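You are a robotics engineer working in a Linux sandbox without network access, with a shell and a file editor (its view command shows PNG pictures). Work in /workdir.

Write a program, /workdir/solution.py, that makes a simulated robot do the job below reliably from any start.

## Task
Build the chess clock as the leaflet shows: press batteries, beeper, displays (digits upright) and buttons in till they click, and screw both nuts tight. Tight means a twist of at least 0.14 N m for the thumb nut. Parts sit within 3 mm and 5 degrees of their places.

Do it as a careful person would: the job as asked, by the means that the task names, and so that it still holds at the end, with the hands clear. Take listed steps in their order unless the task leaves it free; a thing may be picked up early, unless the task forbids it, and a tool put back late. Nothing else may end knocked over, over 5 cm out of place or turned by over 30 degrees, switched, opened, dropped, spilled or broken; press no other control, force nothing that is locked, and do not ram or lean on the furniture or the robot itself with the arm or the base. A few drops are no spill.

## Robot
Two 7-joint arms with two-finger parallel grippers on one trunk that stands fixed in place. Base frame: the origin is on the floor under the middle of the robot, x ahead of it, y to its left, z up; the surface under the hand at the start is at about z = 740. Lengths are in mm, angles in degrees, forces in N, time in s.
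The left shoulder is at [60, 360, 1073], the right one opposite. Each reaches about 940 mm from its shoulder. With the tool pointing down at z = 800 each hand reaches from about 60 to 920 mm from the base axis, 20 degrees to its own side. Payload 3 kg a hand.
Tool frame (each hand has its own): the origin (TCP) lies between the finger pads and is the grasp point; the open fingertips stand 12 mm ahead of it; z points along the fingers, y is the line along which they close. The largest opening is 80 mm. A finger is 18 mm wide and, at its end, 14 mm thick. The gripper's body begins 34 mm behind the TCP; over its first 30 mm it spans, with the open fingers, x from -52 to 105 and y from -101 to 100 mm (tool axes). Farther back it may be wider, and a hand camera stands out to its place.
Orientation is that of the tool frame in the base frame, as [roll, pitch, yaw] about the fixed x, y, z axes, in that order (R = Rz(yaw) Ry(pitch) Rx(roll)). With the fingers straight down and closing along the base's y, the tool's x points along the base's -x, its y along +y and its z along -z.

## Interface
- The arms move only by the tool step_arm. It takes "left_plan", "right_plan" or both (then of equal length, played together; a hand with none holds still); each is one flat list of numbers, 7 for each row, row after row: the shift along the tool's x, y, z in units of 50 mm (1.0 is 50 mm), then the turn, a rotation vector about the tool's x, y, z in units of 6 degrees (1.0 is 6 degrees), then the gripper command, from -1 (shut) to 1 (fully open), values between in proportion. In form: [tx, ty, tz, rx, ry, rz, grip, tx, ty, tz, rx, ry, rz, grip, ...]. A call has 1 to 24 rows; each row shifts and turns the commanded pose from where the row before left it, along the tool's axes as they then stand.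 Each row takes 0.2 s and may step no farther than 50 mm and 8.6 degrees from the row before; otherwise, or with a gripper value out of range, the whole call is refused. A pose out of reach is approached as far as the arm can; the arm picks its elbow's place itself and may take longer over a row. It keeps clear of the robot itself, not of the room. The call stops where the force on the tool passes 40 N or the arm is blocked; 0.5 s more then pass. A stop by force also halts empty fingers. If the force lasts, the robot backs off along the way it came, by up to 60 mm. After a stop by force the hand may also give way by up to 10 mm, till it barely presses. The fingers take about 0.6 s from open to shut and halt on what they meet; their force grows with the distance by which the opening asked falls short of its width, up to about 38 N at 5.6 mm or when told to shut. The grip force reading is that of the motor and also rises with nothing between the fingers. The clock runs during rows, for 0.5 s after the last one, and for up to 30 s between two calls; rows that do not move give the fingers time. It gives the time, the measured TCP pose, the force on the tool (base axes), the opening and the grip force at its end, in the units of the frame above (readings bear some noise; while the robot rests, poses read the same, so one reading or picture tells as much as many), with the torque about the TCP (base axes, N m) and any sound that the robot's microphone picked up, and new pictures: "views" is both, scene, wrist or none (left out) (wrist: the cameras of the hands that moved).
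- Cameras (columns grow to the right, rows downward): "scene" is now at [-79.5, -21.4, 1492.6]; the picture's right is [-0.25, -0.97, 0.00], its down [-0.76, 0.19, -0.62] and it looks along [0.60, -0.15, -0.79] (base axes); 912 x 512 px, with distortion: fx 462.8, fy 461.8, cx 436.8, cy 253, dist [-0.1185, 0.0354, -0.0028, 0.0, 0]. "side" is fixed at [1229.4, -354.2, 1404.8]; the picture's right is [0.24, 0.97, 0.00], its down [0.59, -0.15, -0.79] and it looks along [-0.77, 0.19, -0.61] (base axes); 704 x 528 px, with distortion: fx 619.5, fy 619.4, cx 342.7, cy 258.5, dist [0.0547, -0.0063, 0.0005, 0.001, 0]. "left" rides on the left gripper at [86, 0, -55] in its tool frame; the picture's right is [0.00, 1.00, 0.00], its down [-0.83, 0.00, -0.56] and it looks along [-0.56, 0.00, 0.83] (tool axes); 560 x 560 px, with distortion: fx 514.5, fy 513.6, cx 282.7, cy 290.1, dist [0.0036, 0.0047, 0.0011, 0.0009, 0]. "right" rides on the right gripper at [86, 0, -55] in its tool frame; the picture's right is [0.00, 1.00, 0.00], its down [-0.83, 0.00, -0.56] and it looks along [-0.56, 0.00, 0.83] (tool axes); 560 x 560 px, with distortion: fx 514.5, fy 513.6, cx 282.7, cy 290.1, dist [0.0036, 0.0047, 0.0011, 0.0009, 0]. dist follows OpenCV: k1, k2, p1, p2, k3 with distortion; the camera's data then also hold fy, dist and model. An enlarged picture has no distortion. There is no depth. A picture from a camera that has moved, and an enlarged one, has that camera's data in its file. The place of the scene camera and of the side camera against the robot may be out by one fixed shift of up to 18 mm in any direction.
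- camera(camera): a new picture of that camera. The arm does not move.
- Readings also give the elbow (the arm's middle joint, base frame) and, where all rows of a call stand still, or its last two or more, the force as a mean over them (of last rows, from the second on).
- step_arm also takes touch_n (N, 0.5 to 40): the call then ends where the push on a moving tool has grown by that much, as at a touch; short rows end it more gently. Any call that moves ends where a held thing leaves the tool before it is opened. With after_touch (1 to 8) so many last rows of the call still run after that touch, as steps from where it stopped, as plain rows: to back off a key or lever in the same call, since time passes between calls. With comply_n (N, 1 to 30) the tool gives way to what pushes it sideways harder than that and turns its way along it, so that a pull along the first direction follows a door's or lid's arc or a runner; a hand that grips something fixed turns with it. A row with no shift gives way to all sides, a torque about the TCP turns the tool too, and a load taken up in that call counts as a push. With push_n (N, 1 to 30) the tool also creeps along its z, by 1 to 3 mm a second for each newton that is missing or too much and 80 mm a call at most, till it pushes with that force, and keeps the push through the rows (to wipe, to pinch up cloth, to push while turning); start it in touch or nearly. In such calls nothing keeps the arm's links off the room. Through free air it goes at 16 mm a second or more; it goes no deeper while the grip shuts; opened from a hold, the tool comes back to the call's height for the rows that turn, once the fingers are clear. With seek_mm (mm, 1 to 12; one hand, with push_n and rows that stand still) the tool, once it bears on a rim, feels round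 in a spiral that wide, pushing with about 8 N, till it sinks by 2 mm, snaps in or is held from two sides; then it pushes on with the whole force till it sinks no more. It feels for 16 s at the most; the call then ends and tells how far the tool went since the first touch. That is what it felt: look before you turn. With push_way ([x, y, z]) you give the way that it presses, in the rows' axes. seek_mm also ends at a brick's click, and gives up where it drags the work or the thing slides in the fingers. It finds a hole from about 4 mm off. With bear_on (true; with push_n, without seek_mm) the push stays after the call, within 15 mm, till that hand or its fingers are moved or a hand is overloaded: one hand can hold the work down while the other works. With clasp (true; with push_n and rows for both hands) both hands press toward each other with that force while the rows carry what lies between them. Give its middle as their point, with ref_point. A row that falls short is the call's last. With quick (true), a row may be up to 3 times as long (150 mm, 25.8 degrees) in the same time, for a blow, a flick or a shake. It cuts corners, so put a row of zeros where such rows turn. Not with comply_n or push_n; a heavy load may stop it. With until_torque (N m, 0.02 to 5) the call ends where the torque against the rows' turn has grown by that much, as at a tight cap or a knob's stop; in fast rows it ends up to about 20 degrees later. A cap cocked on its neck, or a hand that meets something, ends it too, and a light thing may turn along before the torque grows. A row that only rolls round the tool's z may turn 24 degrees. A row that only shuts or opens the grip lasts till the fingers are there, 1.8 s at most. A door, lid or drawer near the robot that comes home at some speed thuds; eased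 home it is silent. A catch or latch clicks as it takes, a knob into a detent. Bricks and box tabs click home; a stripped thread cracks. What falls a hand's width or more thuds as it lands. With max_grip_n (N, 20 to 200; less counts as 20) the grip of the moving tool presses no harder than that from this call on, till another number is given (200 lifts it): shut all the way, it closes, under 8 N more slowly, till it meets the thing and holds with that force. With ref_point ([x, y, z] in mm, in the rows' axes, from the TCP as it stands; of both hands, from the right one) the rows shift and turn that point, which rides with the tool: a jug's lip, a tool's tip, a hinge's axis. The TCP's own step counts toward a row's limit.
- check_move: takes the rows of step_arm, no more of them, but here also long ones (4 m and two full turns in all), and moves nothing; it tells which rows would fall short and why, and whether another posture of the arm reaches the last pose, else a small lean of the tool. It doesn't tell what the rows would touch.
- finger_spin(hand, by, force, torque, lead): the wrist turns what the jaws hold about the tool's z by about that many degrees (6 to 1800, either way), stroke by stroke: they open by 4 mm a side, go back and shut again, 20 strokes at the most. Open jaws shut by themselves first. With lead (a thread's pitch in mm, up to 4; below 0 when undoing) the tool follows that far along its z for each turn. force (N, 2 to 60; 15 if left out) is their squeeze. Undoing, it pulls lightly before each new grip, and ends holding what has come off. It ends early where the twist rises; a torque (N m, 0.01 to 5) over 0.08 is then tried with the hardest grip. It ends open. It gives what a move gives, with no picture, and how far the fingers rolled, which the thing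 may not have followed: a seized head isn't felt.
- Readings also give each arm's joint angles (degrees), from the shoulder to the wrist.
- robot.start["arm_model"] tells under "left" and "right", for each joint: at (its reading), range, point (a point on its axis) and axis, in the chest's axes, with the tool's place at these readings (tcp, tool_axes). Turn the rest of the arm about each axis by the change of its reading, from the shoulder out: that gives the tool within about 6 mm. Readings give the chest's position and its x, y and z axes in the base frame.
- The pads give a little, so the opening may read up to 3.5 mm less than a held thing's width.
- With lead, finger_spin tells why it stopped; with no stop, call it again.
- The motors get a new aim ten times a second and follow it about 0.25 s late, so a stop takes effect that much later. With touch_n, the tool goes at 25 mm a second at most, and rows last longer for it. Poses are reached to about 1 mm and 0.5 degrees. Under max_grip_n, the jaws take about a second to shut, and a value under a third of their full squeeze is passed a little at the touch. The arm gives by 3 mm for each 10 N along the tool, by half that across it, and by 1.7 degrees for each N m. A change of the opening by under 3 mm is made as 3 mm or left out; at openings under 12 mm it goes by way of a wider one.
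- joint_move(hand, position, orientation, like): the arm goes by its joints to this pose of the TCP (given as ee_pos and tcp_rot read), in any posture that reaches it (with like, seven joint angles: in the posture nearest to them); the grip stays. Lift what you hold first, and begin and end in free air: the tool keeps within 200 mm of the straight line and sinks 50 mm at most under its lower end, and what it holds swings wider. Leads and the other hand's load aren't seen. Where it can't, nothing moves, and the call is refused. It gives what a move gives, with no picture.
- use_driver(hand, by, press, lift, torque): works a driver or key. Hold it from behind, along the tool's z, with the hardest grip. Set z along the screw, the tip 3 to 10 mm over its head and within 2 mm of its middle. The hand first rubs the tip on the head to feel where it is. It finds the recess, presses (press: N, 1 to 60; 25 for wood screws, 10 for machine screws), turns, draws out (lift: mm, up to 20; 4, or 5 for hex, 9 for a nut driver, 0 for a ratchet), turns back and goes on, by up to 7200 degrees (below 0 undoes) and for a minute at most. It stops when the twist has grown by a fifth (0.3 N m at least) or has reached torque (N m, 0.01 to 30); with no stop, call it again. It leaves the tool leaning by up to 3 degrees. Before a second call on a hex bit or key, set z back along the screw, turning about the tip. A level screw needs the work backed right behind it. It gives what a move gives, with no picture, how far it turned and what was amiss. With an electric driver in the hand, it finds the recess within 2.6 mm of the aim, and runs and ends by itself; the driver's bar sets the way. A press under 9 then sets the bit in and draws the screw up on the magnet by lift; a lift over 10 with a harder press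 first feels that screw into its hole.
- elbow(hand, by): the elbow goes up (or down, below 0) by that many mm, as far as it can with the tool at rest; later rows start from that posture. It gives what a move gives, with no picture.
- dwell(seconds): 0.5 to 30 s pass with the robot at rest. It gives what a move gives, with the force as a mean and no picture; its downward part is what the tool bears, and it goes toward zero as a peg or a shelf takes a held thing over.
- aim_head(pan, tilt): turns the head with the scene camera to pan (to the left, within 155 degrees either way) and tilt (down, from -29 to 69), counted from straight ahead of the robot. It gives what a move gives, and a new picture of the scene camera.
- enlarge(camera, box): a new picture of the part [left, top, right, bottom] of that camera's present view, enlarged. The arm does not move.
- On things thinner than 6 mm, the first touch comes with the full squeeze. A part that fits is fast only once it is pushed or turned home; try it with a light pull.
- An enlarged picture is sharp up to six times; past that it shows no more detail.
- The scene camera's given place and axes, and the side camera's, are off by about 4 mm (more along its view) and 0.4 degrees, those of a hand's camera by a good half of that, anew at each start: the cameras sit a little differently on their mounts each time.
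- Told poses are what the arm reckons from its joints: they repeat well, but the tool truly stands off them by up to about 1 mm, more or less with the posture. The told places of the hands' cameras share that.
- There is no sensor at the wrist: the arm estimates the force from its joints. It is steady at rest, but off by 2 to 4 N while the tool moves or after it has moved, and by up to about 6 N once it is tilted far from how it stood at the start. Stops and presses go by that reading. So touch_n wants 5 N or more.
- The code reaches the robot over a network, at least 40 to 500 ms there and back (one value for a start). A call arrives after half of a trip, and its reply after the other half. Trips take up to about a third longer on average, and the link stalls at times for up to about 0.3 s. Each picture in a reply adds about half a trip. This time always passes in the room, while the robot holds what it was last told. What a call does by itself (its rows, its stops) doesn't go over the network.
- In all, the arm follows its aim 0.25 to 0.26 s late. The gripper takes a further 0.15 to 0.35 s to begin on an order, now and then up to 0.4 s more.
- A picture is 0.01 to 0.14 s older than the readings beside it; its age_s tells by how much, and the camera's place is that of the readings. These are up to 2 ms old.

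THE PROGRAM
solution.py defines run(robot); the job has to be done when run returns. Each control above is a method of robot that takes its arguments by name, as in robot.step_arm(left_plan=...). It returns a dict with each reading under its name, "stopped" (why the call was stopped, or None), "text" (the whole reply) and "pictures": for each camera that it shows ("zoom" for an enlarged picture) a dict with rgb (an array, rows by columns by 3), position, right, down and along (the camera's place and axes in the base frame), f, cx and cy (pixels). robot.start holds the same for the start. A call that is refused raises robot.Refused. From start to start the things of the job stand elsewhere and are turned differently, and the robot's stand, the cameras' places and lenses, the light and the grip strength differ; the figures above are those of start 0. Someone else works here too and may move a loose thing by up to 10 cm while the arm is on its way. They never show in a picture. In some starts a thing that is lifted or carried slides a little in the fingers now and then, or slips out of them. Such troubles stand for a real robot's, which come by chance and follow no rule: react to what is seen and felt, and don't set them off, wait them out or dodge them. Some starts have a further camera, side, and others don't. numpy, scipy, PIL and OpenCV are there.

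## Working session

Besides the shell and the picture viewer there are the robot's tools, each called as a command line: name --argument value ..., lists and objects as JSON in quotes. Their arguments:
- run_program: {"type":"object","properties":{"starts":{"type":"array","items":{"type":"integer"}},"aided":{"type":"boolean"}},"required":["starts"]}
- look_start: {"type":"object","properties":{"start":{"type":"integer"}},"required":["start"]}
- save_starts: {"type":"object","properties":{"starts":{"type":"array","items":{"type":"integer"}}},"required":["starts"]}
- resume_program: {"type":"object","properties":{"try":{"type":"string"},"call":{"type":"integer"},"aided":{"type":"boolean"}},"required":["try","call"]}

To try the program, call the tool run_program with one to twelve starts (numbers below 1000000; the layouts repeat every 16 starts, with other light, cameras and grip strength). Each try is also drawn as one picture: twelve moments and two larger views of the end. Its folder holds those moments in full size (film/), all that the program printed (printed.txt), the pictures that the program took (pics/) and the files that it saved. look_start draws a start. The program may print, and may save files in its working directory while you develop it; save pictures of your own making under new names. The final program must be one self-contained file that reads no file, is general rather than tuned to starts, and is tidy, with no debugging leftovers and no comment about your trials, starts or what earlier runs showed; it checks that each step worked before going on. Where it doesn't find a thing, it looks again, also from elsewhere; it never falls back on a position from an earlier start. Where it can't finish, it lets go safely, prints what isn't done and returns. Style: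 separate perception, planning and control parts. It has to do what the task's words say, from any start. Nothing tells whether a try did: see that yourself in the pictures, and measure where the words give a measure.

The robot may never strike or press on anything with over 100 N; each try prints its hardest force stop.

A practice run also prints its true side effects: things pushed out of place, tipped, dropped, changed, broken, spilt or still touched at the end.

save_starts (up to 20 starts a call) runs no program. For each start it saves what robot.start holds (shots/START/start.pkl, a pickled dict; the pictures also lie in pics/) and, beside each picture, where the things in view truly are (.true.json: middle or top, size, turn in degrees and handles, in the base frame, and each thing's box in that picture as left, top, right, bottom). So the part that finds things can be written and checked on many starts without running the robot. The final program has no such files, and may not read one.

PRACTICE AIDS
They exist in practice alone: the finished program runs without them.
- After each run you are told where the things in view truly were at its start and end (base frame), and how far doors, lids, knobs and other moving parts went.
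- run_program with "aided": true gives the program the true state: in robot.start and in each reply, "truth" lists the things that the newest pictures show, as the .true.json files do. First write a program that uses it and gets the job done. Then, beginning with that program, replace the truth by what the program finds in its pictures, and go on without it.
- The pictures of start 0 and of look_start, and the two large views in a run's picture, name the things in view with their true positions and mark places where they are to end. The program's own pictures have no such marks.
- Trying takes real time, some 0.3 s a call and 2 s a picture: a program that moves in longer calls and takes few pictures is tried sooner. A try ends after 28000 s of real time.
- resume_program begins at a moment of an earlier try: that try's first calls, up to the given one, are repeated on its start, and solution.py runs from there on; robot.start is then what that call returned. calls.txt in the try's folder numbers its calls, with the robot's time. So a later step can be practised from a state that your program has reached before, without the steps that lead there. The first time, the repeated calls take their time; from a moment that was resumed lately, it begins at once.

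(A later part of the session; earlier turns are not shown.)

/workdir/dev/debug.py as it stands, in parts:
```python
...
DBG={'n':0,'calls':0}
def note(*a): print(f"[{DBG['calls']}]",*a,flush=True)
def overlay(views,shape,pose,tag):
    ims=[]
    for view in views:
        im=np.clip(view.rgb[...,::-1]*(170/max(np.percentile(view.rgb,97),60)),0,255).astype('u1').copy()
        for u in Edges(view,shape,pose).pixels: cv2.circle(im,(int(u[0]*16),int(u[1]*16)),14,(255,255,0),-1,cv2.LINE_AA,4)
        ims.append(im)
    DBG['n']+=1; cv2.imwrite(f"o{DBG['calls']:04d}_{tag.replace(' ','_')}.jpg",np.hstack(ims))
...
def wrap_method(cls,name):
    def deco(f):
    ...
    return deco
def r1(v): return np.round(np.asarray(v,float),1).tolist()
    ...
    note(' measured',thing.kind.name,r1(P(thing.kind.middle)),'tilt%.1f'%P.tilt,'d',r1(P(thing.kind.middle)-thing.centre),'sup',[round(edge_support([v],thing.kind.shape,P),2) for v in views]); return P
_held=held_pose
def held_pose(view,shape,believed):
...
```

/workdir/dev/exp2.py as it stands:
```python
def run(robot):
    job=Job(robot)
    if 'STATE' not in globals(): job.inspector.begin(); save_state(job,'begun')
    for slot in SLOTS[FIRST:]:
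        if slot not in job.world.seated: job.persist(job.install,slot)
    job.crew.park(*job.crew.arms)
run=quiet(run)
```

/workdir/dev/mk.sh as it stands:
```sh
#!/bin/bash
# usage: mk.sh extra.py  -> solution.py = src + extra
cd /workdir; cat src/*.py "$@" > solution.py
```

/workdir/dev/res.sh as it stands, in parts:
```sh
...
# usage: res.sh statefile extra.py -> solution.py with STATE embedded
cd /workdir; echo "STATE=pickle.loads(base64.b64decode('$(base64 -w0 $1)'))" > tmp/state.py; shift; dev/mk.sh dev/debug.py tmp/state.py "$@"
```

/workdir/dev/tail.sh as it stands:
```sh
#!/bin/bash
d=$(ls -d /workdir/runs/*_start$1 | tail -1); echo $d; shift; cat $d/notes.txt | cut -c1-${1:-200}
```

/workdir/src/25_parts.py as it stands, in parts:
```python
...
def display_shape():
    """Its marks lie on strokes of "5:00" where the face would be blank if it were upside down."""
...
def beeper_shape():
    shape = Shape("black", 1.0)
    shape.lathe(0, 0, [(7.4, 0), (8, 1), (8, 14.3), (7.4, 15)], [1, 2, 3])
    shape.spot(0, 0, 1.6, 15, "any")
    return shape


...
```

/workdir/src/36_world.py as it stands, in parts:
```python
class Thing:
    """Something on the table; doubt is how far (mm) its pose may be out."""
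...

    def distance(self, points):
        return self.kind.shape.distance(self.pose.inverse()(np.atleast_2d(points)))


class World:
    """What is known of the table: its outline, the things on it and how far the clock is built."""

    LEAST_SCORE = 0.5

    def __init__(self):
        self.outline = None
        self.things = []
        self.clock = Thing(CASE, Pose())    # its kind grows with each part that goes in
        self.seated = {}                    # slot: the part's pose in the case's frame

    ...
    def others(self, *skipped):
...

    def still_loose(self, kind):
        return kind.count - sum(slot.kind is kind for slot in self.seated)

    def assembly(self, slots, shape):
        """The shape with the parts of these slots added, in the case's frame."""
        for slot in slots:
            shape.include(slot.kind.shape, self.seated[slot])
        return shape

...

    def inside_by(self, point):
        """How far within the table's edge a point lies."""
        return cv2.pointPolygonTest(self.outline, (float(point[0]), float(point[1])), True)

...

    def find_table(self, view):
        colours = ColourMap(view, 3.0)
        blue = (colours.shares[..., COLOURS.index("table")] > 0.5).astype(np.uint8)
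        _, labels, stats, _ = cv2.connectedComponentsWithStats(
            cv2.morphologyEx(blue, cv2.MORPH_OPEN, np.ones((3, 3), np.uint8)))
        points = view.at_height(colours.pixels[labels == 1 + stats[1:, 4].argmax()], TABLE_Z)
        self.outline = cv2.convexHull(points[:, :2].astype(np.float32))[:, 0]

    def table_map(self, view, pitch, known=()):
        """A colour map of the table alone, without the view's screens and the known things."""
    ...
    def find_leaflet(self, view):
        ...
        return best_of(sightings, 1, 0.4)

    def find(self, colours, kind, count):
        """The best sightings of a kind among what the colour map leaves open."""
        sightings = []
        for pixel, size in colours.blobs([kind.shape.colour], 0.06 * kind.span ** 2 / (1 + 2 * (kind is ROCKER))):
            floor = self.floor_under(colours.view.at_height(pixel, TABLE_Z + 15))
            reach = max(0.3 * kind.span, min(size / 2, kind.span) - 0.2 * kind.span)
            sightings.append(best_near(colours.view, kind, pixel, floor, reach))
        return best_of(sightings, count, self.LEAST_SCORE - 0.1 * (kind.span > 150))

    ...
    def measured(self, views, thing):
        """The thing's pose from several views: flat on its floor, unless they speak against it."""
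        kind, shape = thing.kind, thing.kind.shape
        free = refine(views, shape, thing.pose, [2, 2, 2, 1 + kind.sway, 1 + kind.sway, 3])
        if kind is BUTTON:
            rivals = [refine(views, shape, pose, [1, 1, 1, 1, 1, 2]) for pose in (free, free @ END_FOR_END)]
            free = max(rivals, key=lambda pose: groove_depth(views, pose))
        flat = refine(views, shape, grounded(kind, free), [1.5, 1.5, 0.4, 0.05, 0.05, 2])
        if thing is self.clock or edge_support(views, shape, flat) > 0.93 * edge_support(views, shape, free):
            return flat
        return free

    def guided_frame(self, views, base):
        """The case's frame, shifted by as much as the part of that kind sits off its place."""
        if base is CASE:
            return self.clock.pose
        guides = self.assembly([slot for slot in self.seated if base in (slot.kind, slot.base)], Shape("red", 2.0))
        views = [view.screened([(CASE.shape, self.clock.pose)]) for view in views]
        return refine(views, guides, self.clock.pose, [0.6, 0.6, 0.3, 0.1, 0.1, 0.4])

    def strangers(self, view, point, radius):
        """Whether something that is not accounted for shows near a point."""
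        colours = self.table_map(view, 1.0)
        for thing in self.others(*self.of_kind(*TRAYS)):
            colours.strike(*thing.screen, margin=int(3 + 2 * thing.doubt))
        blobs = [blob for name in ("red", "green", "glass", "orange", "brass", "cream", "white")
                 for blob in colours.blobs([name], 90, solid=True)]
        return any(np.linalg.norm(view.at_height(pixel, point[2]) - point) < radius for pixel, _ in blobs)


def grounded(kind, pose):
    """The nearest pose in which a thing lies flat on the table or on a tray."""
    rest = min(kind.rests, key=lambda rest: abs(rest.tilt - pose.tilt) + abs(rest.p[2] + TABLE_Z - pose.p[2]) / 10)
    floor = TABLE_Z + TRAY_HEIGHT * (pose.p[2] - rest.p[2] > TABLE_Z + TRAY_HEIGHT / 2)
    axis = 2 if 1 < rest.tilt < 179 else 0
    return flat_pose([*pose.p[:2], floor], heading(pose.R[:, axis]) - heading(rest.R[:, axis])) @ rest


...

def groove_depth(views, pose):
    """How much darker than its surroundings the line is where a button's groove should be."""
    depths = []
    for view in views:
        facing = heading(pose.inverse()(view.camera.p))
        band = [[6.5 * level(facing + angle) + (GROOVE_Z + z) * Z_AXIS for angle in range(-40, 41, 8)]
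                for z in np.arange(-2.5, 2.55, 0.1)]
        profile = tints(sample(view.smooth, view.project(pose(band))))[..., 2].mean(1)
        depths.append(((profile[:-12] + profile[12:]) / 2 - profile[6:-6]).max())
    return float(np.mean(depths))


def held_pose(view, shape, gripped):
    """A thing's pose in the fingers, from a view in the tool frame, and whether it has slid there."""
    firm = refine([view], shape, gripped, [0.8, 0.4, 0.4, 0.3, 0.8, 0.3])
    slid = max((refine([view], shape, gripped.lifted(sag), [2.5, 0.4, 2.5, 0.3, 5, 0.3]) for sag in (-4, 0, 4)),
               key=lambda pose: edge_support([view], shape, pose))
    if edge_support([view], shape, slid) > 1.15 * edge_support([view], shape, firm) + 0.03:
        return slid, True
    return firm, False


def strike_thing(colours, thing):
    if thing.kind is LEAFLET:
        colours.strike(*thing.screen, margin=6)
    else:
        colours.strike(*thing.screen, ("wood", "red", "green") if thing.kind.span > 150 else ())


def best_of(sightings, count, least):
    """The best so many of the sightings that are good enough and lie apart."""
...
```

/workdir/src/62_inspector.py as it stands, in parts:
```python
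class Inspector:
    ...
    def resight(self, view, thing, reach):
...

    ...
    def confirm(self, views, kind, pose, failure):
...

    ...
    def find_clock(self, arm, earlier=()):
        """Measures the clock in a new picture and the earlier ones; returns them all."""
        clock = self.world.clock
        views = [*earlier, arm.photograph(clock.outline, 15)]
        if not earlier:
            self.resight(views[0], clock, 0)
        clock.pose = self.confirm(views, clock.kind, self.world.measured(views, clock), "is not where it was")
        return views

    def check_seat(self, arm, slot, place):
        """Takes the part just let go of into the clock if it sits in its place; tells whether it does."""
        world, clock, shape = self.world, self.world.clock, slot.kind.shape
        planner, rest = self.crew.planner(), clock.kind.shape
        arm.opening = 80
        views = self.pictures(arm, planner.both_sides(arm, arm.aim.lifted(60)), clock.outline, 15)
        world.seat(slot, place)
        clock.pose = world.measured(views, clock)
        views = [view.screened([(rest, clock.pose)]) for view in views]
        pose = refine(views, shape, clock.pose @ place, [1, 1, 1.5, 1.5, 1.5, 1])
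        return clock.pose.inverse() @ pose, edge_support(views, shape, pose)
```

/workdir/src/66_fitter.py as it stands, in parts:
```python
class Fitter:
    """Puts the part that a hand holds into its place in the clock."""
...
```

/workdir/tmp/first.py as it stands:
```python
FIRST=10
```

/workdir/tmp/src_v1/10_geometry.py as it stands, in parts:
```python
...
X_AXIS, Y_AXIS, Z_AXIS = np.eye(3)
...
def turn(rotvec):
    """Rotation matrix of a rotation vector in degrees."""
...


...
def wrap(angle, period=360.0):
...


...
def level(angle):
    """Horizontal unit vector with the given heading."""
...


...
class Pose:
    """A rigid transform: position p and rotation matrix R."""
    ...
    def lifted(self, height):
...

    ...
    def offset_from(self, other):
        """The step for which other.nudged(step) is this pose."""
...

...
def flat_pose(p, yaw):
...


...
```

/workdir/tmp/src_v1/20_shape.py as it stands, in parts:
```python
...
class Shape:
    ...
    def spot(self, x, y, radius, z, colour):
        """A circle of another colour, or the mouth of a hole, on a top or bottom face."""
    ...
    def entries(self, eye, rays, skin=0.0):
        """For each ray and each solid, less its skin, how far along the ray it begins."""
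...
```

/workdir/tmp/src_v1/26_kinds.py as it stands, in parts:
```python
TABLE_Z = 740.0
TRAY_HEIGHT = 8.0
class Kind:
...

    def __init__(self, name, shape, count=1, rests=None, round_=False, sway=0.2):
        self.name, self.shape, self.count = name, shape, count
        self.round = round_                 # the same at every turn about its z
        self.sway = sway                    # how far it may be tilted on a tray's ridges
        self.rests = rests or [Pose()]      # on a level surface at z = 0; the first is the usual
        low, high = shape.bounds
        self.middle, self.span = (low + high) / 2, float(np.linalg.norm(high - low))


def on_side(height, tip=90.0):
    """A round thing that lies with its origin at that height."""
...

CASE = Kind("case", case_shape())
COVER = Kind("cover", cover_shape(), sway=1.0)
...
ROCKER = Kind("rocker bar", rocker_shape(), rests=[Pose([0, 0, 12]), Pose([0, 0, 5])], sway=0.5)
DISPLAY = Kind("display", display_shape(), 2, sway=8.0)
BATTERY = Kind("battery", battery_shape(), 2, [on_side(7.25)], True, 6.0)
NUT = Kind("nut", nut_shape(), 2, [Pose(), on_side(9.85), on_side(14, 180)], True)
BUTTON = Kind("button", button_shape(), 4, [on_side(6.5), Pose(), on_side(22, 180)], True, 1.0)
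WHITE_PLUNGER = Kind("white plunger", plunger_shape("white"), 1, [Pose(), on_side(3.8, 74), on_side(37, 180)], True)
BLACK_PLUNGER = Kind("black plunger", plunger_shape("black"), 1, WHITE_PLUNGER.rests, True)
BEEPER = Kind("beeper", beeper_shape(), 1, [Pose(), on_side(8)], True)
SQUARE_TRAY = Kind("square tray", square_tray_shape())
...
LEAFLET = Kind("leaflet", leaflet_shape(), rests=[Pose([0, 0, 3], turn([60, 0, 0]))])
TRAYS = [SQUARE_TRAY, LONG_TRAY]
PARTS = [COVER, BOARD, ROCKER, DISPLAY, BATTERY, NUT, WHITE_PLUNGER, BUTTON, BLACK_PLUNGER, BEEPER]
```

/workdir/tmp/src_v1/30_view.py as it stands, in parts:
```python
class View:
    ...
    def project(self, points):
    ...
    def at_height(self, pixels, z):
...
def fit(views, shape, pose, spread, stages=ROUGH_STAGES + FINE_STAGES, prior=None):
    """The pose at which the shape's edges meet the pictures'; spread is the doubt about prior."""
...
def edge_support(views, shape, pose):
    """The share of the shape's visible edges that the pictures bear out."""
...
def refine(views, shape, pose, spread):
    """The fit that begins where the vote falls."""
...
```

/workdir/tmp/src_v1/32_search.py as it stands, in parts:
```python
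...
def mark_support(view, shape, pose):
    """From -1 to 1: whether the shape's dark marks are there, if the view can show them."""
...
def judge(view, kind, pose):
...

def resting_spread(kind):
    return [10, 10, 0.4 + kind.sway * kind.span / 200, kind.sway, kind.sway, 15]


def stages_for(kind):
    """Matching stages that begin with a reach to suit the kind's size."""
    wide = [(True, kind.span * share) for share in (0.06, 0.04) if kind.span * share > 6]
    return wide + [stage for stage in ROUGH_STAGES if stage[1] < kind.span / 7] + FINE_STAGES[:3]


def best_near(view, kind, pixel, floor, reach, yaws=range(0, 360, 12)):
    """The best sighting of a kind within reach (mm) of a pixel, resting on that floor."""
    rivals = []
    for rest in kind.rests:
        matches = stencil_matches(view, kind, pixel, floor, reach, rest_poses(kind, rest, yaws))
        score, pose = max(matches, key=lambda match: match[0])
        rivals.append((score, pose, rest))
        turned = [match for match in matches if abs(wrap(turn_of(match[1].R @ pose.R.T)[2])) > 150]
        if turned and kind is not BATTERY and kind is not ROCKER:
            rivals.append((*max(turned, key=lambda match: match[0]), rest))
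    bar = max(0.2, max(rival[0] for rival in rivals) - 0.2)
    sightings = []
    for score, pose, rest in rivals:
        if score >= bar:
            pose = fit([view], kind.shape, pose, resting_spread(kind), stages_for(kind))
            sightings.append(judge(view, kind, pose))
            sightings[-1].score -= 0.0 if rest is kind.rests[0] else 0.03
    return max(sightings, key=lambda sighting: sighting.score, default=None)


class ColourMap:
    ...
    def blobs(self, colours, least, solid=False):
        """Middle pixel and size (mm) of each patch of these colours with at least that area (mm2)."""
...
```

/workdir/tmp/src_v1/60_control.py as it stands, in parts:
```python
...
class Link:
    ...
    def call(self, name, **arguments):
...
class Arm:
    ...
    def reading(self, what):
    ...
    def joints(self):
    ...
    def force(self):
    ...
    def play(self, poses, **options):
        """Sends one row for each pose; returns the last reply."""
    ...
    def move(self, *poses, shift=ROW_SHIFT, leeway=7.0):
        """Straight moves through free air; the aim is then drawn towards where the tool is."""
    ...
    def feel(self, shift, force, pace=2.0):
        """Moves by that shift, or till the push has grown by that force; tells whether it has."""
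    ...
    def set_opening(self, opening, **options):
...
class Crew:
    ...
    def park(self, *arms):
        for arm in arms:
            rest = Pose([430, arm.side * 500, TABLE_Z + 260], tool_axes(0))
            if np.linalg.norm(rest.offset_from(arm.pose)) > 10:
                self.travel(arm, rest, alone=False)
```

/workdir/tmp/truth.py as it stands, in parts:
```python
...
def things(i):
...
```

View /workdir/tmp/a.png

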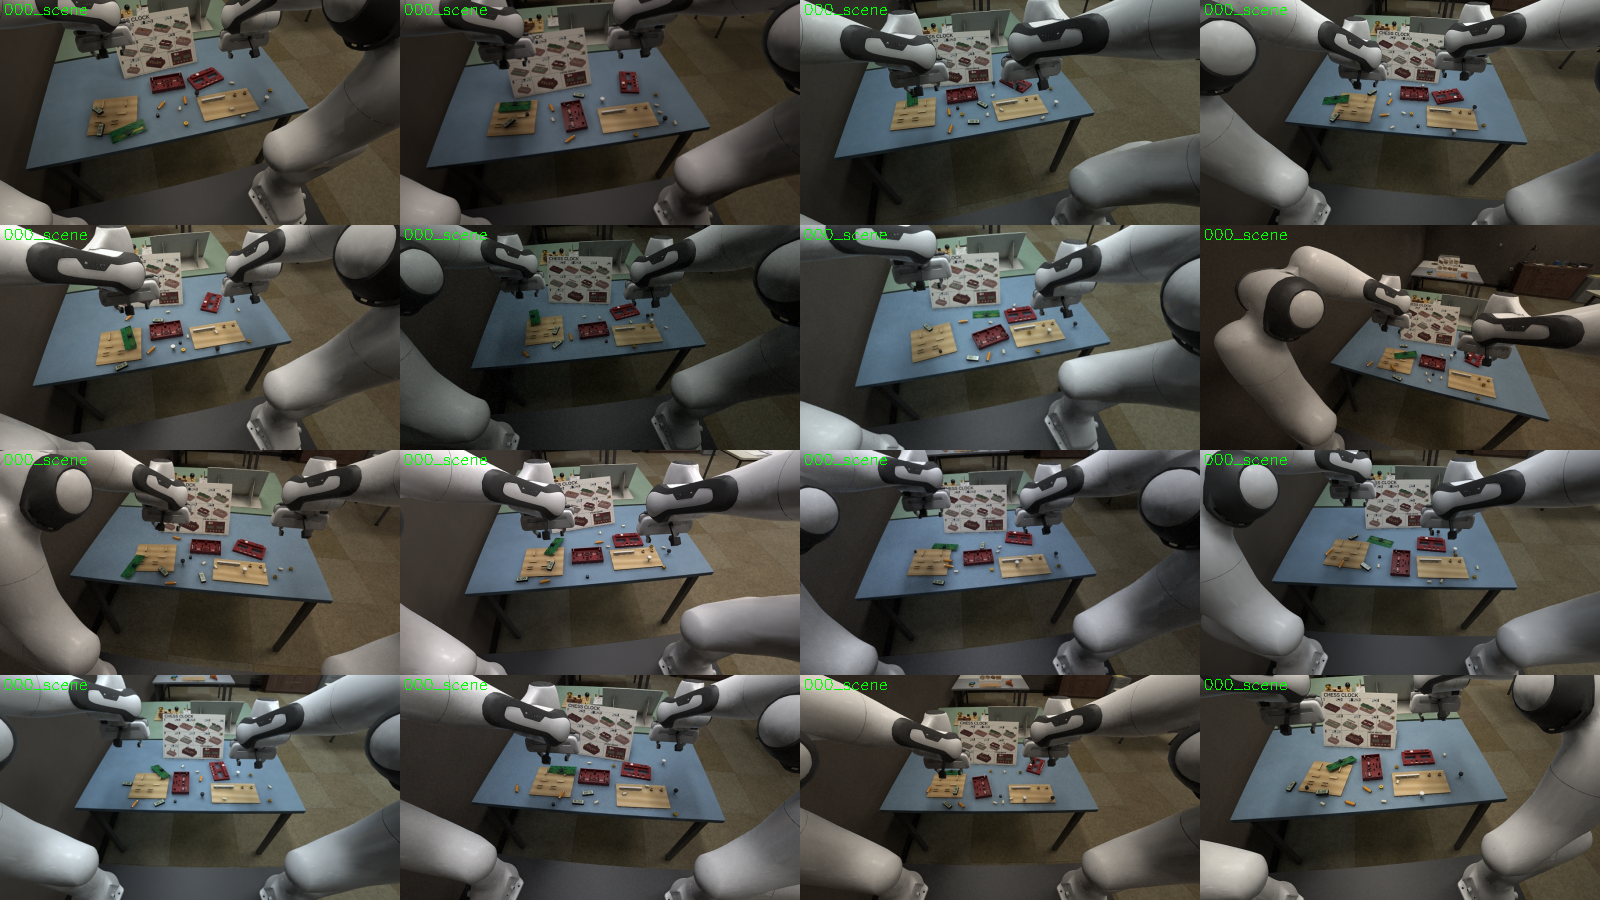

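```bash
cd /workdir && cat > dev/ed.py <<'E'
def sub(p,a,b,new):
    s=open(p).read(); i=s.index(a); j=s.index(b,i) if b else len(s); open(p,'w').write(s[:i]+new+s[j:])
def rep(p,a,b):
    s=open(p).read(); assert a in s,(p,a); open(p,'w').write(s.replace(a,b))
E
python - <<'E'
import sys; sys.path.insert(0,'dev'); from ed import *
# ---- kinds
p='src/26_kinds.py'
rep(p,'round_=False, sway=0.2):','round_=False, sway=0.2, twin=None):')
rep(p,'''        self.rests =''','''        self.twin = twin                    # the turn after which it looks nearly the same
        self.rests =''')
rep(p,'''np.linalg.norm(high - low))
''','''np.linalg.norm(high - low))
        self.large = self.span > 150
''')
rep(p,'''CASE = Kind''','''def upside_down(height):
    return on_side(height, 180)


CASE = Kind''')
rep(p,'display_shape(), 2, sway=8.0)','display_shape(), 2, sway=8.0, twin=flat_pose([0, 0, 0], 180))')
rep(p,'on_side(14, 180)','upside_down(14)'); rep(p,'on_side(37, 180)','upside_down(37)')
rep(p,'on_side(22, 180)], True, 1.0)','upside_down(22)], True, 1.0, upside_down(22))')
rep(p,'[Pose(), on_side(8)], True)','[Pose(), on_side(8), upside_down(15)], True, twin=upside_down(15))')
rep('src/25_parts.py','''    shape.spot(0, 0, 1.6, 15, "any")
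''','''    shape.spot(0, 0, 1.6, 15, "any")
    shape.marks = [(4 * level(angle) + 15.2 * Z_AXIS, 15.2 * Z_AXIS) for angle in range(0, 360, 90)]
''')
# ---- search
p='src/32_search.py'
sub(p,'def resting_spread','def stages_for','''ASKEW = 12.0                                # the tilt of a thing that has come to lie on others


def resting_spread(kind, sway):
    return [10, 10, 0.4 + sway * kind.span / 200, sway, sway, 15]


''')
sub(p,'def best_near','    """The best sighting of a kind','''def settled(view, kind, pose):
    """The sighting that a rough pose leads to; askew only if it will not do as it rests."""
    sighting = judge(view, kind, fit([view], kind.shape, pose, resting_spread(kind, kind.sway), stages_for(kind)))
    if 0.2 < sighting.score < 0.62 and kind in PARTS:
        askew = judge(view, kind, fit([view], kind.shape, pose, resting_spread(kind, ASKEW), stages_for(kind)))
        askew.score -= 0.05
        return max(sighting, askew, key=lambda rival: rival.score)
    return sighting


def best_near(view, kind, pixel, floor, reach, yaws=range(0, 360, 12)):
''')
rep(p,'''            pose = fit([view], kind.shape, pose, resting_spread(kind), stages_for(kind))
            sightings.append(judge(view, kind, pose))
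''','''            sightings.append(settled(view, kind, pose))
''')
# ---- world
p='src/36_world.py'
rep(p,'''        self.seated = {} ''','''        self.held = []                      # the things in the hands
        self.seated = {} ''')
sub(p,'    def still_loose','    def assembly','''    def unseen(self, kind):
        """How many things of a kind are neither known on the table, nor held, nor in the clock."""
        return kind.count - sum(known.kind is kind for known in [*self.things, *self.held, *self.seated])

''')
sub(p,'    def inside_by','    def find_table','''    def floors(self, view, pixel, skipped=None):
        """The heights of the table, trays and large parts on which a thing at this pixel may lie."""
        levels = np.arange(0.0, 60.0, 4.0)
        points = np.array([view.at_height(pixel, TABLE_Z + height + 10) for height in levels])
        trays, parts = np.zeros((2, len(levels)))
        for thing in self.others(skipped):
            if thing.kind in TRAYS:
                trays = np.maximum(trays, np.minimum(thing.heights(points), TRAY_HEIGHT))
            elif thing.kind.large and thing.kind is not LEAFLET:
                parts = np.maximum(parts, thing.heights(points))
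        raised = parts[(parts > 0) & (np.abs(parts - levels) < 4)]
        return TABLE_Z + np.unique(np.r_[trays[:4], raised].round())

''')
rep(p,'''    def distance(self, points):
        return self.kind.shape.distance(self.pose.inverse()(np.atleast_2d(points)))
''','''    def distance(self, points):
        return self.kind.shape.distance(self.pose.inverse()(np.atleast_2d(points)))

    def heights(self, points):
        """How far over the table its top is at each point's place; zero beside it."""
        inverse, down = self.pose.inverse(), -self.pose.R[2:]
        drops = [self.kind.shape.entries(inverse([x, y, TABLE_Z + 100]), down).min() for x, y, _ in points]
        return np.maximum(100 - np.array(drops), 0)
''')
sub(p,'    def find(self','    def guided_frame','''    def find(self, colours, kind):
        """Adds the unseen things of a kind that show in what the colour map leaves open."""
        sightings, view = [], colours.view
        least_area = 0.06 * kind.span ** 2 / (1 + 2 * (kind is ROCKER))
        for pixel, size in colours.blobs([kind.shape.colour], least_area) if self.unseen(kind) > 0 else ():
            reach = max(0.3 * kind.span, min(size / 2, kind.span) - 0.2 * kind.span)
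            sightings += [best_near(view, kind, pixel, floor, reach) for floor in self.floors(view, pixel)]
        for found in best_of(sightings, self.unseen(kind), self.LEAST_SCORE - 0.1 * kind.large):
            thing = self.clock if kind is self.clock.kind else Thing(kind, found.pose)
            thing.pose, thing.doubt = found.pose, 2.0
            self.things.append(thing)
            strike_thing(colours, thing)

    def survey(self, wide, close):
        """Finds everything anew in a wide and a close picture of the whole table."""
        self.find_table(wide)
        self.things = [Thing(LEAFLET, found.pose, 8.0) for found in self.find_leaflet(wide)]
        colours = self.table_map(close, 1.3, self.things)
        for kind in [*TRAYS, self.clock.kind, *PARTS]:
            self.find(colours, kind)

    def sight(self, view, thing, reach):
        """The thing's best sighting near where it is believed to be, if that is good enough."""
        pixel = view.project(thing.centre)
        rivals = [settled(view, thing.kind, thing.pose)]
        if reach:
            rivals += [best_near(view, thing.kind, pixel, floor, reach) for floor in self.floors(view, pixel, thing)]
        return next(iter(best_of(rivals, 1, self.LEAST_SCORE - 0.1)), None)

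    def measured(self, views, thing):
        """A thing's pose from several views: flat on its floor, unless they speak against it."""
        kind, shape = thing.kind, thing.kind.shape
        rough = fit(views, shape, thing.pose, [8, 8, 8, ASKEW, ASKEW, 10], stages_for(kind))
        free = best_refined(views, shape, [thing.pose, rough], [2, 2, 2, 1 + kind.sway, 1 + kind.sway, 3])
        free = right_way_round(views, kind, free)
        flat = refine(views, shape, grounded(kind, free), [1.5, 1.5, 0.4, 0.05, 0.05, 2])
        return flat if edge_support(views, shape, flat) > 0.93 * edge_support(views, shape, free) else free

    def tracked(self, views):
        """The clock's pose, which may have been pushed or turned a little since it was last seen."""
        kind, pose, spread = self.clock.kind, self.clock.pose, [2, 2, 0.4, 0.05, 0.05, 2]
        rough = fit(views, kind.shape, pose, resting_spread(kind, kind.sway), stages_for(kind))
        pose = best_refined(views, kind.shape, [grounded(CASE, pose), grounded(CASE, rough)], spread)
        if edge_support(views, kind.shape, pose) < 0.45:
            found = best_near(views[0], kind, views[0].project(self.clock.centre), TABLE_Z, 50)
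            if found:
                return best_refined(views, kind.shape, [pose, grounded(CASE, found.pose)], spread)
        return pose

''')
sub(p,'END_FOR_END','def groove_depth','''def best_refined(views, shape, guesses, spread):
    poses = [refine(views, shape, guess, spread) for guess in guesses]
    return max(poses, key=lambda pose: edge_support(views, shape, pose))


def right_way_round(views, kind, pose):
    """Of a pose and its twin, the one that the thing's marks speak for."""
    def evidence(pose):
        if kind is BUTTON:
            return groove_depth(views, pose)
        return np.mean([mark_support(view, kind.shape, pose) for view in views])

    if kind.twin is None:
        return pose
    return max((refine(views, kind.shape, rival, [1, 1, 1, 1, 1, 2]) for rival in (pose, pose @ kind.twin)), key=evidence)


''')
sub(p,'    slid = max(','    if edge_support([view], shape, slid)','''    slid = best_refined([view], shape, [gripped.lifted(sag) for sag in (-4, 0, 4)], [2.5, 0.4, 2.5, 0.3, 5, 0.3])
''')
rep(p,'if thing.kind.span > 150 else','if thing.kind.large else')
sub(p,'    def strangers','def grounded','\n')
s=open(p).read().replace('\n\n\n\ndef grounded','\n\n\ndef grounded'); open(p,'w').write(s)
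rep('src/62_inspector.py','''        if not earlier:
            self.resight(views[0], clock, 0)
        clock.pose = self.confirm(views, clock.kind, self.world.measured(views, clock), "is not where it was")''','''        clock.pose = self.confirm(views, clock.kind, self.world.tracked(views), "is not where it was")''')
rep('src/62_inspector.py','clock.pose = world.measured(views, clock)','clock.pose = world.tracked(views)')
rep('src/60_control.py','Pose([430, arm.side * 500, TABLE_Z + 260]','Pose([430, arm.side * 550 - 50, TABLE_Z + 260]')
rep('dev/debug.py',"_held=held_pose",'''@wrap_method(World,'tracked')
def _(old,self,views):
    P=old(self,views); k=self.clock.kind; overlay(views,k.shape,P,'t'); note(' clock',r1(P.offset_from(self.clock.pose)[[0,1,2,5]]),'sup',[round(edge_support([v],k.shape,P),2) for v in views]); return P
_held=held_pose''')
E
cat > dev/exp7.py <<'E'
def screw(self,arm):
    L=self.crew.link; arm.load=None
    for _ in range(8):
        reply=L.call("finger_spin",hand=arm.name,by=1080,force=15,torque=0.2,lead=1.0); arm.aim,arm.opening=arm.pose,arm.width
        if reply["stopped"]: break
    def tq(n=16):
        T=[]
        for _ in range(n): arm.play([arm.aim]); T.append(arm.reading('wrist_torque')[2])
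        return round(float(np.mean(T)),3)
    y0=arm.pose.yaw; note('open',tq()); arm.set_opening(0); note('shut',tq(),arm.width,r1(arm.force))
    for d in ([1]*5+[2]*4 if not DBG.get('second') else [-1]*5+[-2]*4):
        arm.play([arm.aim@flat_pose([0,0,0],d)]); note('aim %.1f tool %.1f'%(wrap(y0-arm.aim.yaw),wrap(y0-arm.pose.yaw)),'T',tq(),r1(arm.force))
    DBG['second']=1
    arm.set_opening(30); note('open',tq()); arm.move(arm.aim.lifted(25),shift=6)
Fitter.screw=screw
E
echo "FIRST=11" > tmp/first.py; dev/mk.sh dev/debug.py tmp/first.py dev/exp7.py dev/exp2.py; python -c "import solution"
```

```text
(no output)
```

run_program --starts '[6]' --aided true

```text
start 6: the program ran to its end; ended at 1009 s after 654 calls; force stops 0; side effects: none; picture: runs/026_start6/film.png
truly, at the start (base frame, mm): clock case middle [518.0, -144.0, 764.0], turned -76.0 degrees; circuit board middle [703.0, -155.0, 747.0], turned 83.0 degrees; rocker bar middle [539.0, -336.0, 760.0], turned -89.0 degrees; clock cover middle [649.0, -347.0, 754.0], turned -89.0 degrees; white plunger middle [478.0, -449.0, 766.0], turned -143.0 degrees; black plunger middle [500.0, -619.0, 758.0], turned 124.0 degrees; battery middle [665.0, -16.0, 747.0], turned 89.0 degrees; battery middle [402.0, -111.0, 747.0], turned -24.0 degrees; beeper middle [475.0, 115.0, 755.0], turned -39.0 degrees; clock display middle [407.0, -36.0, 747.0], turned 72.0 degrees; clock display middle [650.0, 180.0, 755.0], turned 36.0 degrees; push button middle [740.0, -338.0, 746.0], turned 143.0 degrees; push button middle [625.0, -167.0, 746.0], turned 57.0 degrees; push button middle [415.0, -189.0, 746.0], turned 172.0 degrees; push button middle [639.0, -492.0, 746.0], turned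 179.0 degrees; thumb nut middle [501.0, -350.0, 755.0], turned 68.0 degrees
truly, at the end (base frame, mm): clock case middle [512.0, -145.0, 764.0], turned -77.0 degrees; circuit board middle [703.0, -155.0, 747.0], turned 83.0 degrees; rocker bar middle [539.0, -336.0, 760.0], turned -89.0 degrees; clock cover middle [513.0, -144.0, 780.0], turned -77.0 degrees; white plunger middle [535.0, -88.0, 787.0], turned -101.0 degrees; black plunger middle [557.0, -185.0, 787.0], turned 166.0 degrees; battery middle [665.0, -16.0, 747.0], turned 89.0 degrees; battery middle [402.0, -111.0, 747.0], turned -24.0 degrees; beeper middle [475.0, 115.0, 755.0], turned -39.0 degrees; clock display middle [407.0, -36.0, 747.0], turned 72.0 degrees; clock display middle [650.0, 180.0, 755.0], turned 36.0 degrees; push button middle [740.0, -338.0, 746.0], turned 143.0 degrees; push button middle [625.0, -167.0, 746.0], turned 57.0 degrees; push button middle [415.0, -189.0, 746.0], turned 172.0 degrees; push button middle [639.0, -492.0, 746.0], turned 179.0 degrees; thumb nut middle [465.0, -81.0, 788.0], turned 76.0 degrees
[646]   feel 6 False [-0.5, -0.2, -4.1] F [1.0, 0.3, -0.4] w 20.5
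[652]  clock [0.0, -0.0, 0.0, 0.1] sup [0.52, 0.18]
[652]  seat black plunger [-0.2, 0.2, -5.9, -0.4, 0.0, 0.0] sup0.56
```

```bash
cd /workdir && dev/tail.sh 6 170 | sed -n '/== left nut/,$p' | grep -vE "measured|close|grip|held|frame" | head -70
```

```text
[88] == left nut
[88]  pick nut right 4 [501.4, -350.7, 755.0]
[108]  clock [-0.1, 0.2, 0.1, 0.0] sup [0.82]
[111]  clock [0.1, -0.1, -0.1, -0.0] sup [0.8, 0.71]
[115]   feel 6 True [0.0, -0.0, 7.6] F [1.4, 0.2, 0.5] w 18.6
[117]   feel 6 True [0.7, -0.1, 7.4] F [0.5, 1.5, 0.6] w 18.6
[119]   feel 6 True [-0.2, -0.5, 7.5] F [1.5, 0.2, 0.1] w 18.6
[121]   feel 6 True [0.0, 0.9, 8.2] F [0.4, -0.6, -1.1] w 18.6
[123]   feel 6 True [-0.0, -0.1, 7.4] F [-0.5, -0.9, -1.1] w 18.6
[125]   feel 6 True [0.4, 0.8, 8.1] F [-1.7, 0.5, -1.2] w 18.6
[127]   feel 6 True [-0.4, -0.8, 7.2] F [-0.4, -1.1, -0.2] w 18.6
[129]   feel 6 True [0.7, -1.5, 4.9] F [2.0, -1.5, -1.0] w 18.6
[130]     ['fingers rolled: 1080.0', 'strokes: 7']
[131]     ['fingers rolled: 900.0', 'strokes: 6']
[132]    ! finger_spin  the twist at the wrist rose to the torque asked for
[132]     ['fingers rolled: 210.0', 'strokes: 4', 'stopped: the twist at the wrist rose to the torque asked for']
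[148] open -0.034
[165] shut 0.008 18.2 [0.5, 0.1, 1.0]
[182] aim 1.0 tool 0.5 T 0.116 [1.7, 0.6, 0.3]
[199] aim 2.0 tool 1.5 T 0.057 [0.9, 0.7, 0.5]
[216] aim 3.0 tool 2.4 T 0.032 [0.7, 0.4, 1.0]
[233] aim 4.0 tool 3.6 T 0.062 [0.3, 0.3, 1.2]
[250] aim 5.0 tool 4.5 T 0.019 [0.2, 0.9, 0.2]
[267] aim 7.0 tool 6.6 T 0.046 [0.8, 1.1, -0.2]
[284] aim 9.0 tool 8.6 T 0.073 [1.2, 1.9, -0.4]
[301] aim 11.0 tool 10.7 T 0.018 [0.4, 1.0, -0.3]
[318] aim 13.0 tool 12.6 T -0.026 [0.6, 1.8, -0.4]
[335] open -0.086
[340]  clock [-1.3, -3.1, -0.2, -0.4] sup [0.51, 0.71]
[340]  seat left nut [0.7, -0.7, 0.1, -0.3, 0.1, -0.0] sup0.71
[340] == right nut
[340]  pick nut left 7 [381.9, -355.8, 747.0]
[342]  swing [-0.7, -20.0, -30.9, 140.2, -11.7, 57.6, -23.7] [-31.2, -17.0, -1.7, 140.3, -0.6, 56.6, -32.5]
[364]  clock [0.4, -0.6, 0.3, 0.2] sup [0.92]
[367]  clock [0.0, 0.1, 0.0, -0.1] sup [0.92, 0.88]
[371]   feel 6 True [0.9, -0.7, 4.4] F [1.3, -0.7, 0.5] w 18.6
[372]     ['fingers rolled: 1070.0', 'strokes: 7']
[373]     ['fingers rolled: 900.0', 'strokes: 6']
[374]    ! finger_spin  the twist at the wrist rose to the torque asked for
[374]     ['fingers rolled: 424.0', 'strokes: 8', 'stopped: the twist at the wrist rose to the torque asked for']
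[390] open -0.093
[407] shut -0.019 18.2 [-0.5, -1.3, -0.8]
[424] aim -1.0 tool -0.9 T -0.03 [0.4, -2.0, -0.6]
[441] aim -2.0 tool -1.7 T -0.077 [-3.1, 1.4, 1.5]
[458] aim -3.0 tool -2.8 T -0.071 [0.4, -1.0, -0.3]
[475] aim -4.0 tool -3.8 T -0.184 [0.3, -1.1, -0.4]
[492] aim -5.0 tool -4.6 T -0.129 [-2.9, 1.7, 2.3]
[509] aim -7.0 tool -6.5 T -0.076 [0.6, -1.5, 0.3]
[526] aim -9.0 tool -8.8 T -0.061 [0.3, 1.0, 0.3]
[543] aim -11.0 tool -10.8 T -0.072 [0.4, -0.9, -0.9]
[560] aim -13.0 tool -12.9 T -0.085 [-0.8, -0.6, -0.7]
[577] open -0.094
[582]  clock [-5.3, 2.4, -0.4, -0.5] sup [0.69, 0.69]
[582]  seat right nut [0.7, -0.6, 0.1, 0.2, 0.0, -0.0] sup0.79
[582] == white plunger
[582]  pick white plunger right 3 [477.8, -450.0, 766.5]
[584]  swing [20.1, -31.8, -38.6, 146.9, -22.0, 60.5, -3.0] [-19.8, -25.3, -0.8, 147.8, -0.4, 57.5, -20.4]
[606]  clock [-0.5, 0.2, 0.4, -0.2] sup [0.66]
[609]  clock [-0.0, -0.1, -0.0, -0.0] sup [0.66, 0.61]
[613]   feel 6 False [0.6, 0.0, -1.5] F [0.3, -0.8, -1.7] w 20.5
[619]  clock [0.0, 0.1, 0.3, 0.0] sup [0.48, 0.46]
[619]  seat white plunger [0.7, 0.9, -5.4, 0.6, 0.1, -0.0] sup0.77
[619] == black plunger
[619]  pick black plunger right 2 [500.1, -619.4, 758.5]
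[639]  clock [0.1, 0.5, -0.3, -0.1] sup [0.59]
[642]  clock [-0.0, -0.3, 0.2, -0.0] sup [0.58, 0.46]
[646]   feel 6 False [-0.5, -0.2, -4.1] F [1.0, 0.3, -0.4] w 20.5
[652]  clock [0.0, -0.0, 0.0, 0.1] sup [0.52, 0.18]
[652]  seat black plunger [-0.2, 0.2, -5.9, -0.4, 0.0, 0.0] sup0.56
```

```bash
cd /workdir && cat > dev/exp7.py <<'E'
def screw(self,arm):
    L=self.crew.link; arm.load=None
    def tr():
        T=L.call('camera',camera=arm.name)['truth']; return [(t['name'][-4:],t['yaw'],t['centre']) for t in T if t['name'] in('thumb nut','clock cover')]
    def twist(thr,step=2,n=24):
        y0=arm.pose.yaw; arm.set_opening(0); t0=L.readings['time_s']
        r=arm.play([arm.aim@flat_pose([0,0,0],step*(i+1)) for i in range(n)],until_torque=thr); T=arm.reading('wrist_torque')[2]
        note('thr',thr,'turned %.1f'%wrap(y0-arm.pose.yaw),bool(r['stopped']),'T',T,'j7',arm.joints[6],tr()); arm.set_opening(30)
        arm.move(Pose(arm.aim.p,turn([0,0,wrap(y0-arm.aim.yaw)])@arm.aim.R))
    note(tr())
    for i in range(8):
        reply=L.call("finger_spin",hand=arm.name,by=720,force=15,torque=0.2,lead=1.0); arm.aim,arm.opening=arm.pose,arm.width; note('z',arm.pose.p,tr())
        if reply["stopped"]: break
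        if i==0: twist(.06); twist(.1)
    for thr in (.1,.14,.17,.2,.25,.3,.35,.4,.5): twist(thr)
    arm.move(arm.aim.lifted(25),shift=6); raise SystemError
Fitter.screw=screw
E
dev/mk.sh dev/debug.py tmp/first.py dev/exp7.py dev/exp2.py; python -c "import solution"
```

```text
(no output)
```

run_program --starts '[6]' --aided true

```text
start 6: the program ran to its end; ended at 450 s after 180 calls; force stops 0; side effects: none; picture: runs/027_start6/film.png
truly, at the start (base frame, mm): clock case middle [518.0, -144.0, 764.0], turned -76.0 degrees; circuit board middle [703.0, -155.0, 747.0], turned 83.0 degrees; rocker bar middle [539.0, -336.0, 760.0], turned -89.0 degrees; clock cover middle [649.0, -347.0, 754.0], turned -89.0 degrees; white plunger middle [478.0, -449.0, 766.0], turned -143.0 degrees; black plunger middle [500.0, -619.0, 758.0], turned 124.0 degrees; battery middle [665.0, -16.0, 747.0], turned 89.0 degrees; battery middle [402.0, -111.0, 747.0], turned -24.0 degrees; beeper middle [475.0, 115.0, 755.0], turned -39.0 degrees; clock display middle [407.0, -36.0, 747.0], turned 72.0 degrees; clock display middle [650.0, 180.0, 755.0], turned 36.0 degrees; push button middle [740.0, -338.0, 746.0], turned 143.0 degrees; push button middle [625.0, -167.0, 746.0], turned 57.0 degrees; push button middle [415.0, -189.0, 746.0], turned 172.0 degrees; push button middle [639.0, -492.0, 746.0], turned 179.0 degrees; thumb nut middle [501.0, -350.0, 755.0], turned 68.0 degrees
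truly, at the end (base frame, mm): clock case middle [493.0, -155.0, 764.0], turned -96.0 degrees; circuit board middle [703.0, -155.0, 747.0], turned 83.0 degrees; rocker bar middle [539.0, -336.0, 760.0], turned -89.0 degrees; clock cover middle [494.0, -155.0, 780.0], turned -96.0 degrees; white plunger middle [478.0, -449.0, 766.0], turned -143.0 degrees; black plunger middle [500.0, -619.0, 758.0], turned 124.0 degrees; battery middle [665.0, -16.0, 747.0], turned 89.0 degrees; battery middle [402.0, -111.0, 747.0], turned -24.0 degrees; beeper middle [475.0, 115.0, 755.0], turned -39.0 degrees; clock display middle [407.0, -36.0, 747.0], turned 72.0 degrees; clock display middle [650.0, 180.0, 755.0], turned 36.0 degrees; push button middle [740.0, -338.0, 746.0], turned 143.0 degrees; push button middle [625.0, -167.0, 746.0], turned 57.0 degrees; push button middle [415.0, -189.0, 746.0], turned 172.0 degrees; push button middle [639.0, -492.0, 746.0], turned 179.0 degrees; thumb nut middle [469.0, -79.0, 788.0], turned 63.0 degrees
    arm.move(arm.aim.lifted(25),shift=6); raise SystemError
                                          ^^^^^^^^^^^^^^^^^
SystemError
```

```bash
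cd /workdir && dev/tail.sh 6 170 | sed -n '/== left nut/,$p' | grep -vE "measured|close|grip|frame|File|\^\^" | head -60
```

```text
[88] == left nut
[88]  pick nut right 4 [501.7, -350.5, 755.0]
[107]  held nut [-0.2, 0.6, -0.0, 0.1, -0.1, 0.0] sup0.79 
[108]  clock [-0.5, 0.1, -0.3, -0.0] sup [0.82]
[110]  held nut [-0.2, 0.7, -0.0, 0.1, -0.1, 0.0] sup0.83 
[111]  clock [0.0, -0.0, 0.1, -0.0] sup [0.81, 0.35]
[115]   feel 6 True [-0.1, -0.4, 4.5] F [0.4, -0.1, -0.3] w 18.6
[116] [('over', -77.0, [519.0, -143.0, 780.0]), (' nut', 125.0, [471.0, -80.0, 793.0])]
[117]     ['fingers rolled: 720.0', 'strokes: 5']
[118] z [469.2 -80.4 802.2] [('over', -76.0, [518.0, -143.0, 780.0]), (' nut', 120.0, [469.0, -81.0, 791.0])]
[121] thr 0.06 turned 4.2 True T -0.01 j7 118.0 [('over', -76.0, [518.0, -144.0, 780.0]), (' nut', 116.0, [468.0, -81.0, 791.0])]
[126] thr 0.1 turned 4.0 True T -0.11 j7 113.7 [('over', -76.0, [518.0, -144.0, 780.0]), (' nut', 112.0, [468.0, -81.0, 791.0])]
[129]     ['fingers rolled: 720.0', 'strokes: 5']
[130] z [466.9 -83.5 801.5] [('over', -75.0, [517.0, -144.0, 780.0]), (' nut', 117.0, [467.0, -82.0, 790.0])]
[131]     ['fingers rolled: 720.0', 'strokes: 5']
[132] z [466.1 -83.7 800. ] [('over', -75.0, [517.0, -144.0, 780.0]), (' nut', 118.0, [467.0, -83.0, 788.0])]
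[133]    ! finger_spin  the twist at the wrist rose to the torque asked for
[133]     ['fingers rolled: 509.0', 'strokes: 7', 'stopped: the twist at the wrist rose to the torque asked for']
[134] z [468.2 -82.  799.7] [('over', -76.0, [518.0, -144.0, 780.0]), (' nut', 101.0, [468.0, -82.0, 788.0])]
[137] thr 0.1 turned 0.6 True T -0.31 j7 -55.8 [('over', -76.0, [518.0, -144.0, 780.0]), (' nut', 102.0, [468.0, -82.0, 788.0])]
[142] thr 0.14 turned 0.6 True T -0.07 j7 -56.3 [('over', -76.0, [517.0, -144.0, 780.0]), (' nut', 102.0, [468.0, -82.0, 788.0])]
[147] thr 0.17 turned 0.5 True T -0.03 j7 -56.7 [('over', -76.0, [517.0, -144.0, 780.0]), (' nut', 101.0, [468.0, -82.0, 788.0])]
[152] thr 0.2 turned 1.6 True T -0.14 j7 -55.8 [('over', -76.0, [517.0, -144.0, 780.0]), (' nut', 100.0, [468.0, -82.0, 788.0])]
[157] thr 0.25 turned 2.3 True T -0.25 j7 -55.6 [('over', -76.0, [517.0, -144.0, 780.0]), (' nut', 98.0, [467.0, -82.0, 788.0])]
[162] thr 0.3 turned 11.4 True T -0.08 j7 -48.4 [('over', -76.0, [517.0, -145.0, 780.0]), (' nut', 93.0, [467.0, -82.0, 788.0])]
[167] thr 0.35 turned 1.4 True T -0.25 j7 -56.9 [('over', -77.0, [516.0, -145.0, 780.0]), (' nut', 90.0, [468.0, -82.0, 788.0])]
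[172] thr 0.4 turned 47.5 False T 0.1 j7 -17.4 [('over', -89.0, [502.0, -153.0, 780.0]), (' nut', 72.0, [468.0, -81.0, 788.0])]
[177] thr 0.5 turned 47.7 False T 0.03 j7 -17.1 [('over', -96.0, [494.0, -155.0, 780.0]), (' nut', 63.0, [469.0, -79.0, 788.0])]
Traceback (most recent call last):
SystemError
```

```bash
cd /workdir && cat > dev/exp7.py <<'E'
def screw(self,arm):
    L=self.crew.link; arm.load=None
    def tr():
        T={t['name']:t['yaw'] for t in L.call('camera',camera=arm.name)['truth']}; return T.get('clock cover'),wrap(T.get('thumb nut',0)-T.get('clock cover',0))
    def back(y0):
        arm.set_opening(30); arm.move(Pose(arm.aim.p,turn([0,0,wrap(y0-arm.aim.yaw)])@arm.aim.R))
    def twist(thr,shut,step=2,n=24):
        y0=arm.pose.yaw; arm.set_opening(0 if shut else 30)
        r=arm.play([arm.aim@flat_pose([0,0,0],step*(i+1)) for i in range(n)],until_torque=thr)
        a=round(wrap(y0-arm.pose.yaw),1); back(y0); return a
    def steps(shut):
        y0=arm.pose.yaw; arm.set_opening(0 if shut else 30); T=[]
        for i in range(25): arm.play([arm.aim@flat_pose([0,0,0],2)]); T.append(arm.reading('wrist_torque')[2])
        note('steps',shut,round(np.mean(T),3),tr(),arm.reading('grasp_force')); back(y0)
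    for i in range(8):
        reply=L.call("finger_spin",hand=arm.name,by=1080,force=15,torque=0.2,lead=0.8); arm.aim,arm.opening=arm.pose,arm.width; note('z',arm.pose.p,tr())
        if reply["stopped"]: break
    for t in (.2,.25,.3,.4):
        reply=L.call("finger_spin",hand=arm.name,by=180,force=40,torque=t,lead=0.8); arm.aim,arm.opening=arm.pose,arm.width; note('tq',t,arm.pose.p,tr(),arm.joints[6])
    if arm.joints[6]>60: arm.move(arm.aim@flat_pose([0,0,0],-90))
    for thr in (.1,.14,.17,.2): note('open',thr,[twist(thr,0) for _ in range(3)])
    steps(0); steps(1)
    for thr in (.25,.3,.35): note('shut',thr,[twist(thr,1) for _ in range(3)],tr())
    arm.set_opening(0); z=arm.pose.p[2]
    for f in (12,16,20,24,28,32):
        t=arm.feel(-(f*.3+2)*Z_AXIS,f,1); note('push',f,t,round(arm.pose.p[2]-z,1),arm.force[2])
        if not t: break
    arm.set_opening(30); arm.move(arm.aim.lifted(25),shift=6); raise SystemError
Fitter.screw=screw
E
dev/mk.sh dev/debug.py tmp/first.py dev/exp7.py dev/exp2.py; python -c "import solution"
```

```text
(no output)
```

run_program --starts '[6]' --aided true

```text
start 6: the program ran to its end; ended at 629 s after 280 calls; force stops 0; side effects: none; picture: runs/028_start6/film.png
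truly, at the start (base frame, mm): clock case middle [518.0, -144.0, 764.0], turned -76.0 degrees; circuit board middle [703.0, -155.0, 747.0], turned 83.0 degrees; rocker bar middle [539.0, -336.0, 760.0], turned -89.0 degrees; clock cover middle [649.0, -347.0, 754.0], turned -89.0 degrees; white plunger middle [478.0, -449.0, 766.0], turned -143.0 degrees; black plunger middle [500.0, -619.0, 758.0], turned 124.0 degrees; battery middle [665.0, -16.0, 747.0], turned 89.0 degrees; battery middle [402.0, -111.0, 747.0], turned -24.0 degrees; beeper middle [475.0, 115.0, 755.0], turned -39.0 degrees; clock display middle [407.0, -36.0, 747.0], turned 72.0 degrees; clock display middle [650.0, 180.0, 755.0], turned 36.0 degrees; push button middle [740.0, -338.0, 746.0], turned 143.0 degrees; push button middle [625.0, -167.0, 746.0], turned 57.0 degrees; push button middle [415.0, -189.0, 746.0], turned 172.0 degrees; push button middle [639.0, -492.0, 746.0], turned 179.0 degrees; thumb nut middle [501.0, -350.0, 755.0], turned 68.0 degrees
truly, at the end (base frame, mm): clock case middle [512.0, -171.0, 764.0], turned -98.0 degrees; circuit board middle [703.0, -155.0, 747.0], turned 83.0 degrees; rocker bar middle [539.0, -337.0, 760.0], turned -90.0 degrees; clock cover middle [512.0, -171.0, 780.0], turned -98.0 degrees; white plunger middle [478.0, -451.0, 766.0], turned -143.0 degrees; black plunger middle [500.0, -619.0, 758.0], turned 124.0 degrees; battery middle [665.0, -16.0, 747.0], turned 89.0 degrees; battery middle [402.0, -111.0, 747.0], turned -24.0 degrees; beeper middle [475.0, 115.0, 755.0], turned -39.0 degrees; clock display middle [407.0, -36.0, 747.0], turned 72.0 degrees; clock display middle [650.0, 180.0, 755.0], turned 36.0 degrees; push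 button middle [740.0, -338.0, 746.0], turned 143.0 degrees; push button middle [625.0, -167.0, 746.0], turned 57.0 degrees; push button middle [415.0, -189.0, 746.0], turned 172.0 degrees; push button middle [639.0, -492.0, 746.0], turned 179.0 degrees; thumb nut middle [490.0, -95.0, 788.0], turned 79.0 degrees
    arm.set_opening(30); arm.move(arm.aim.lifted(25),shift=6); raise SystemError
                                                               ^^^^^^^^^^^^^^^^^
SystemError
```

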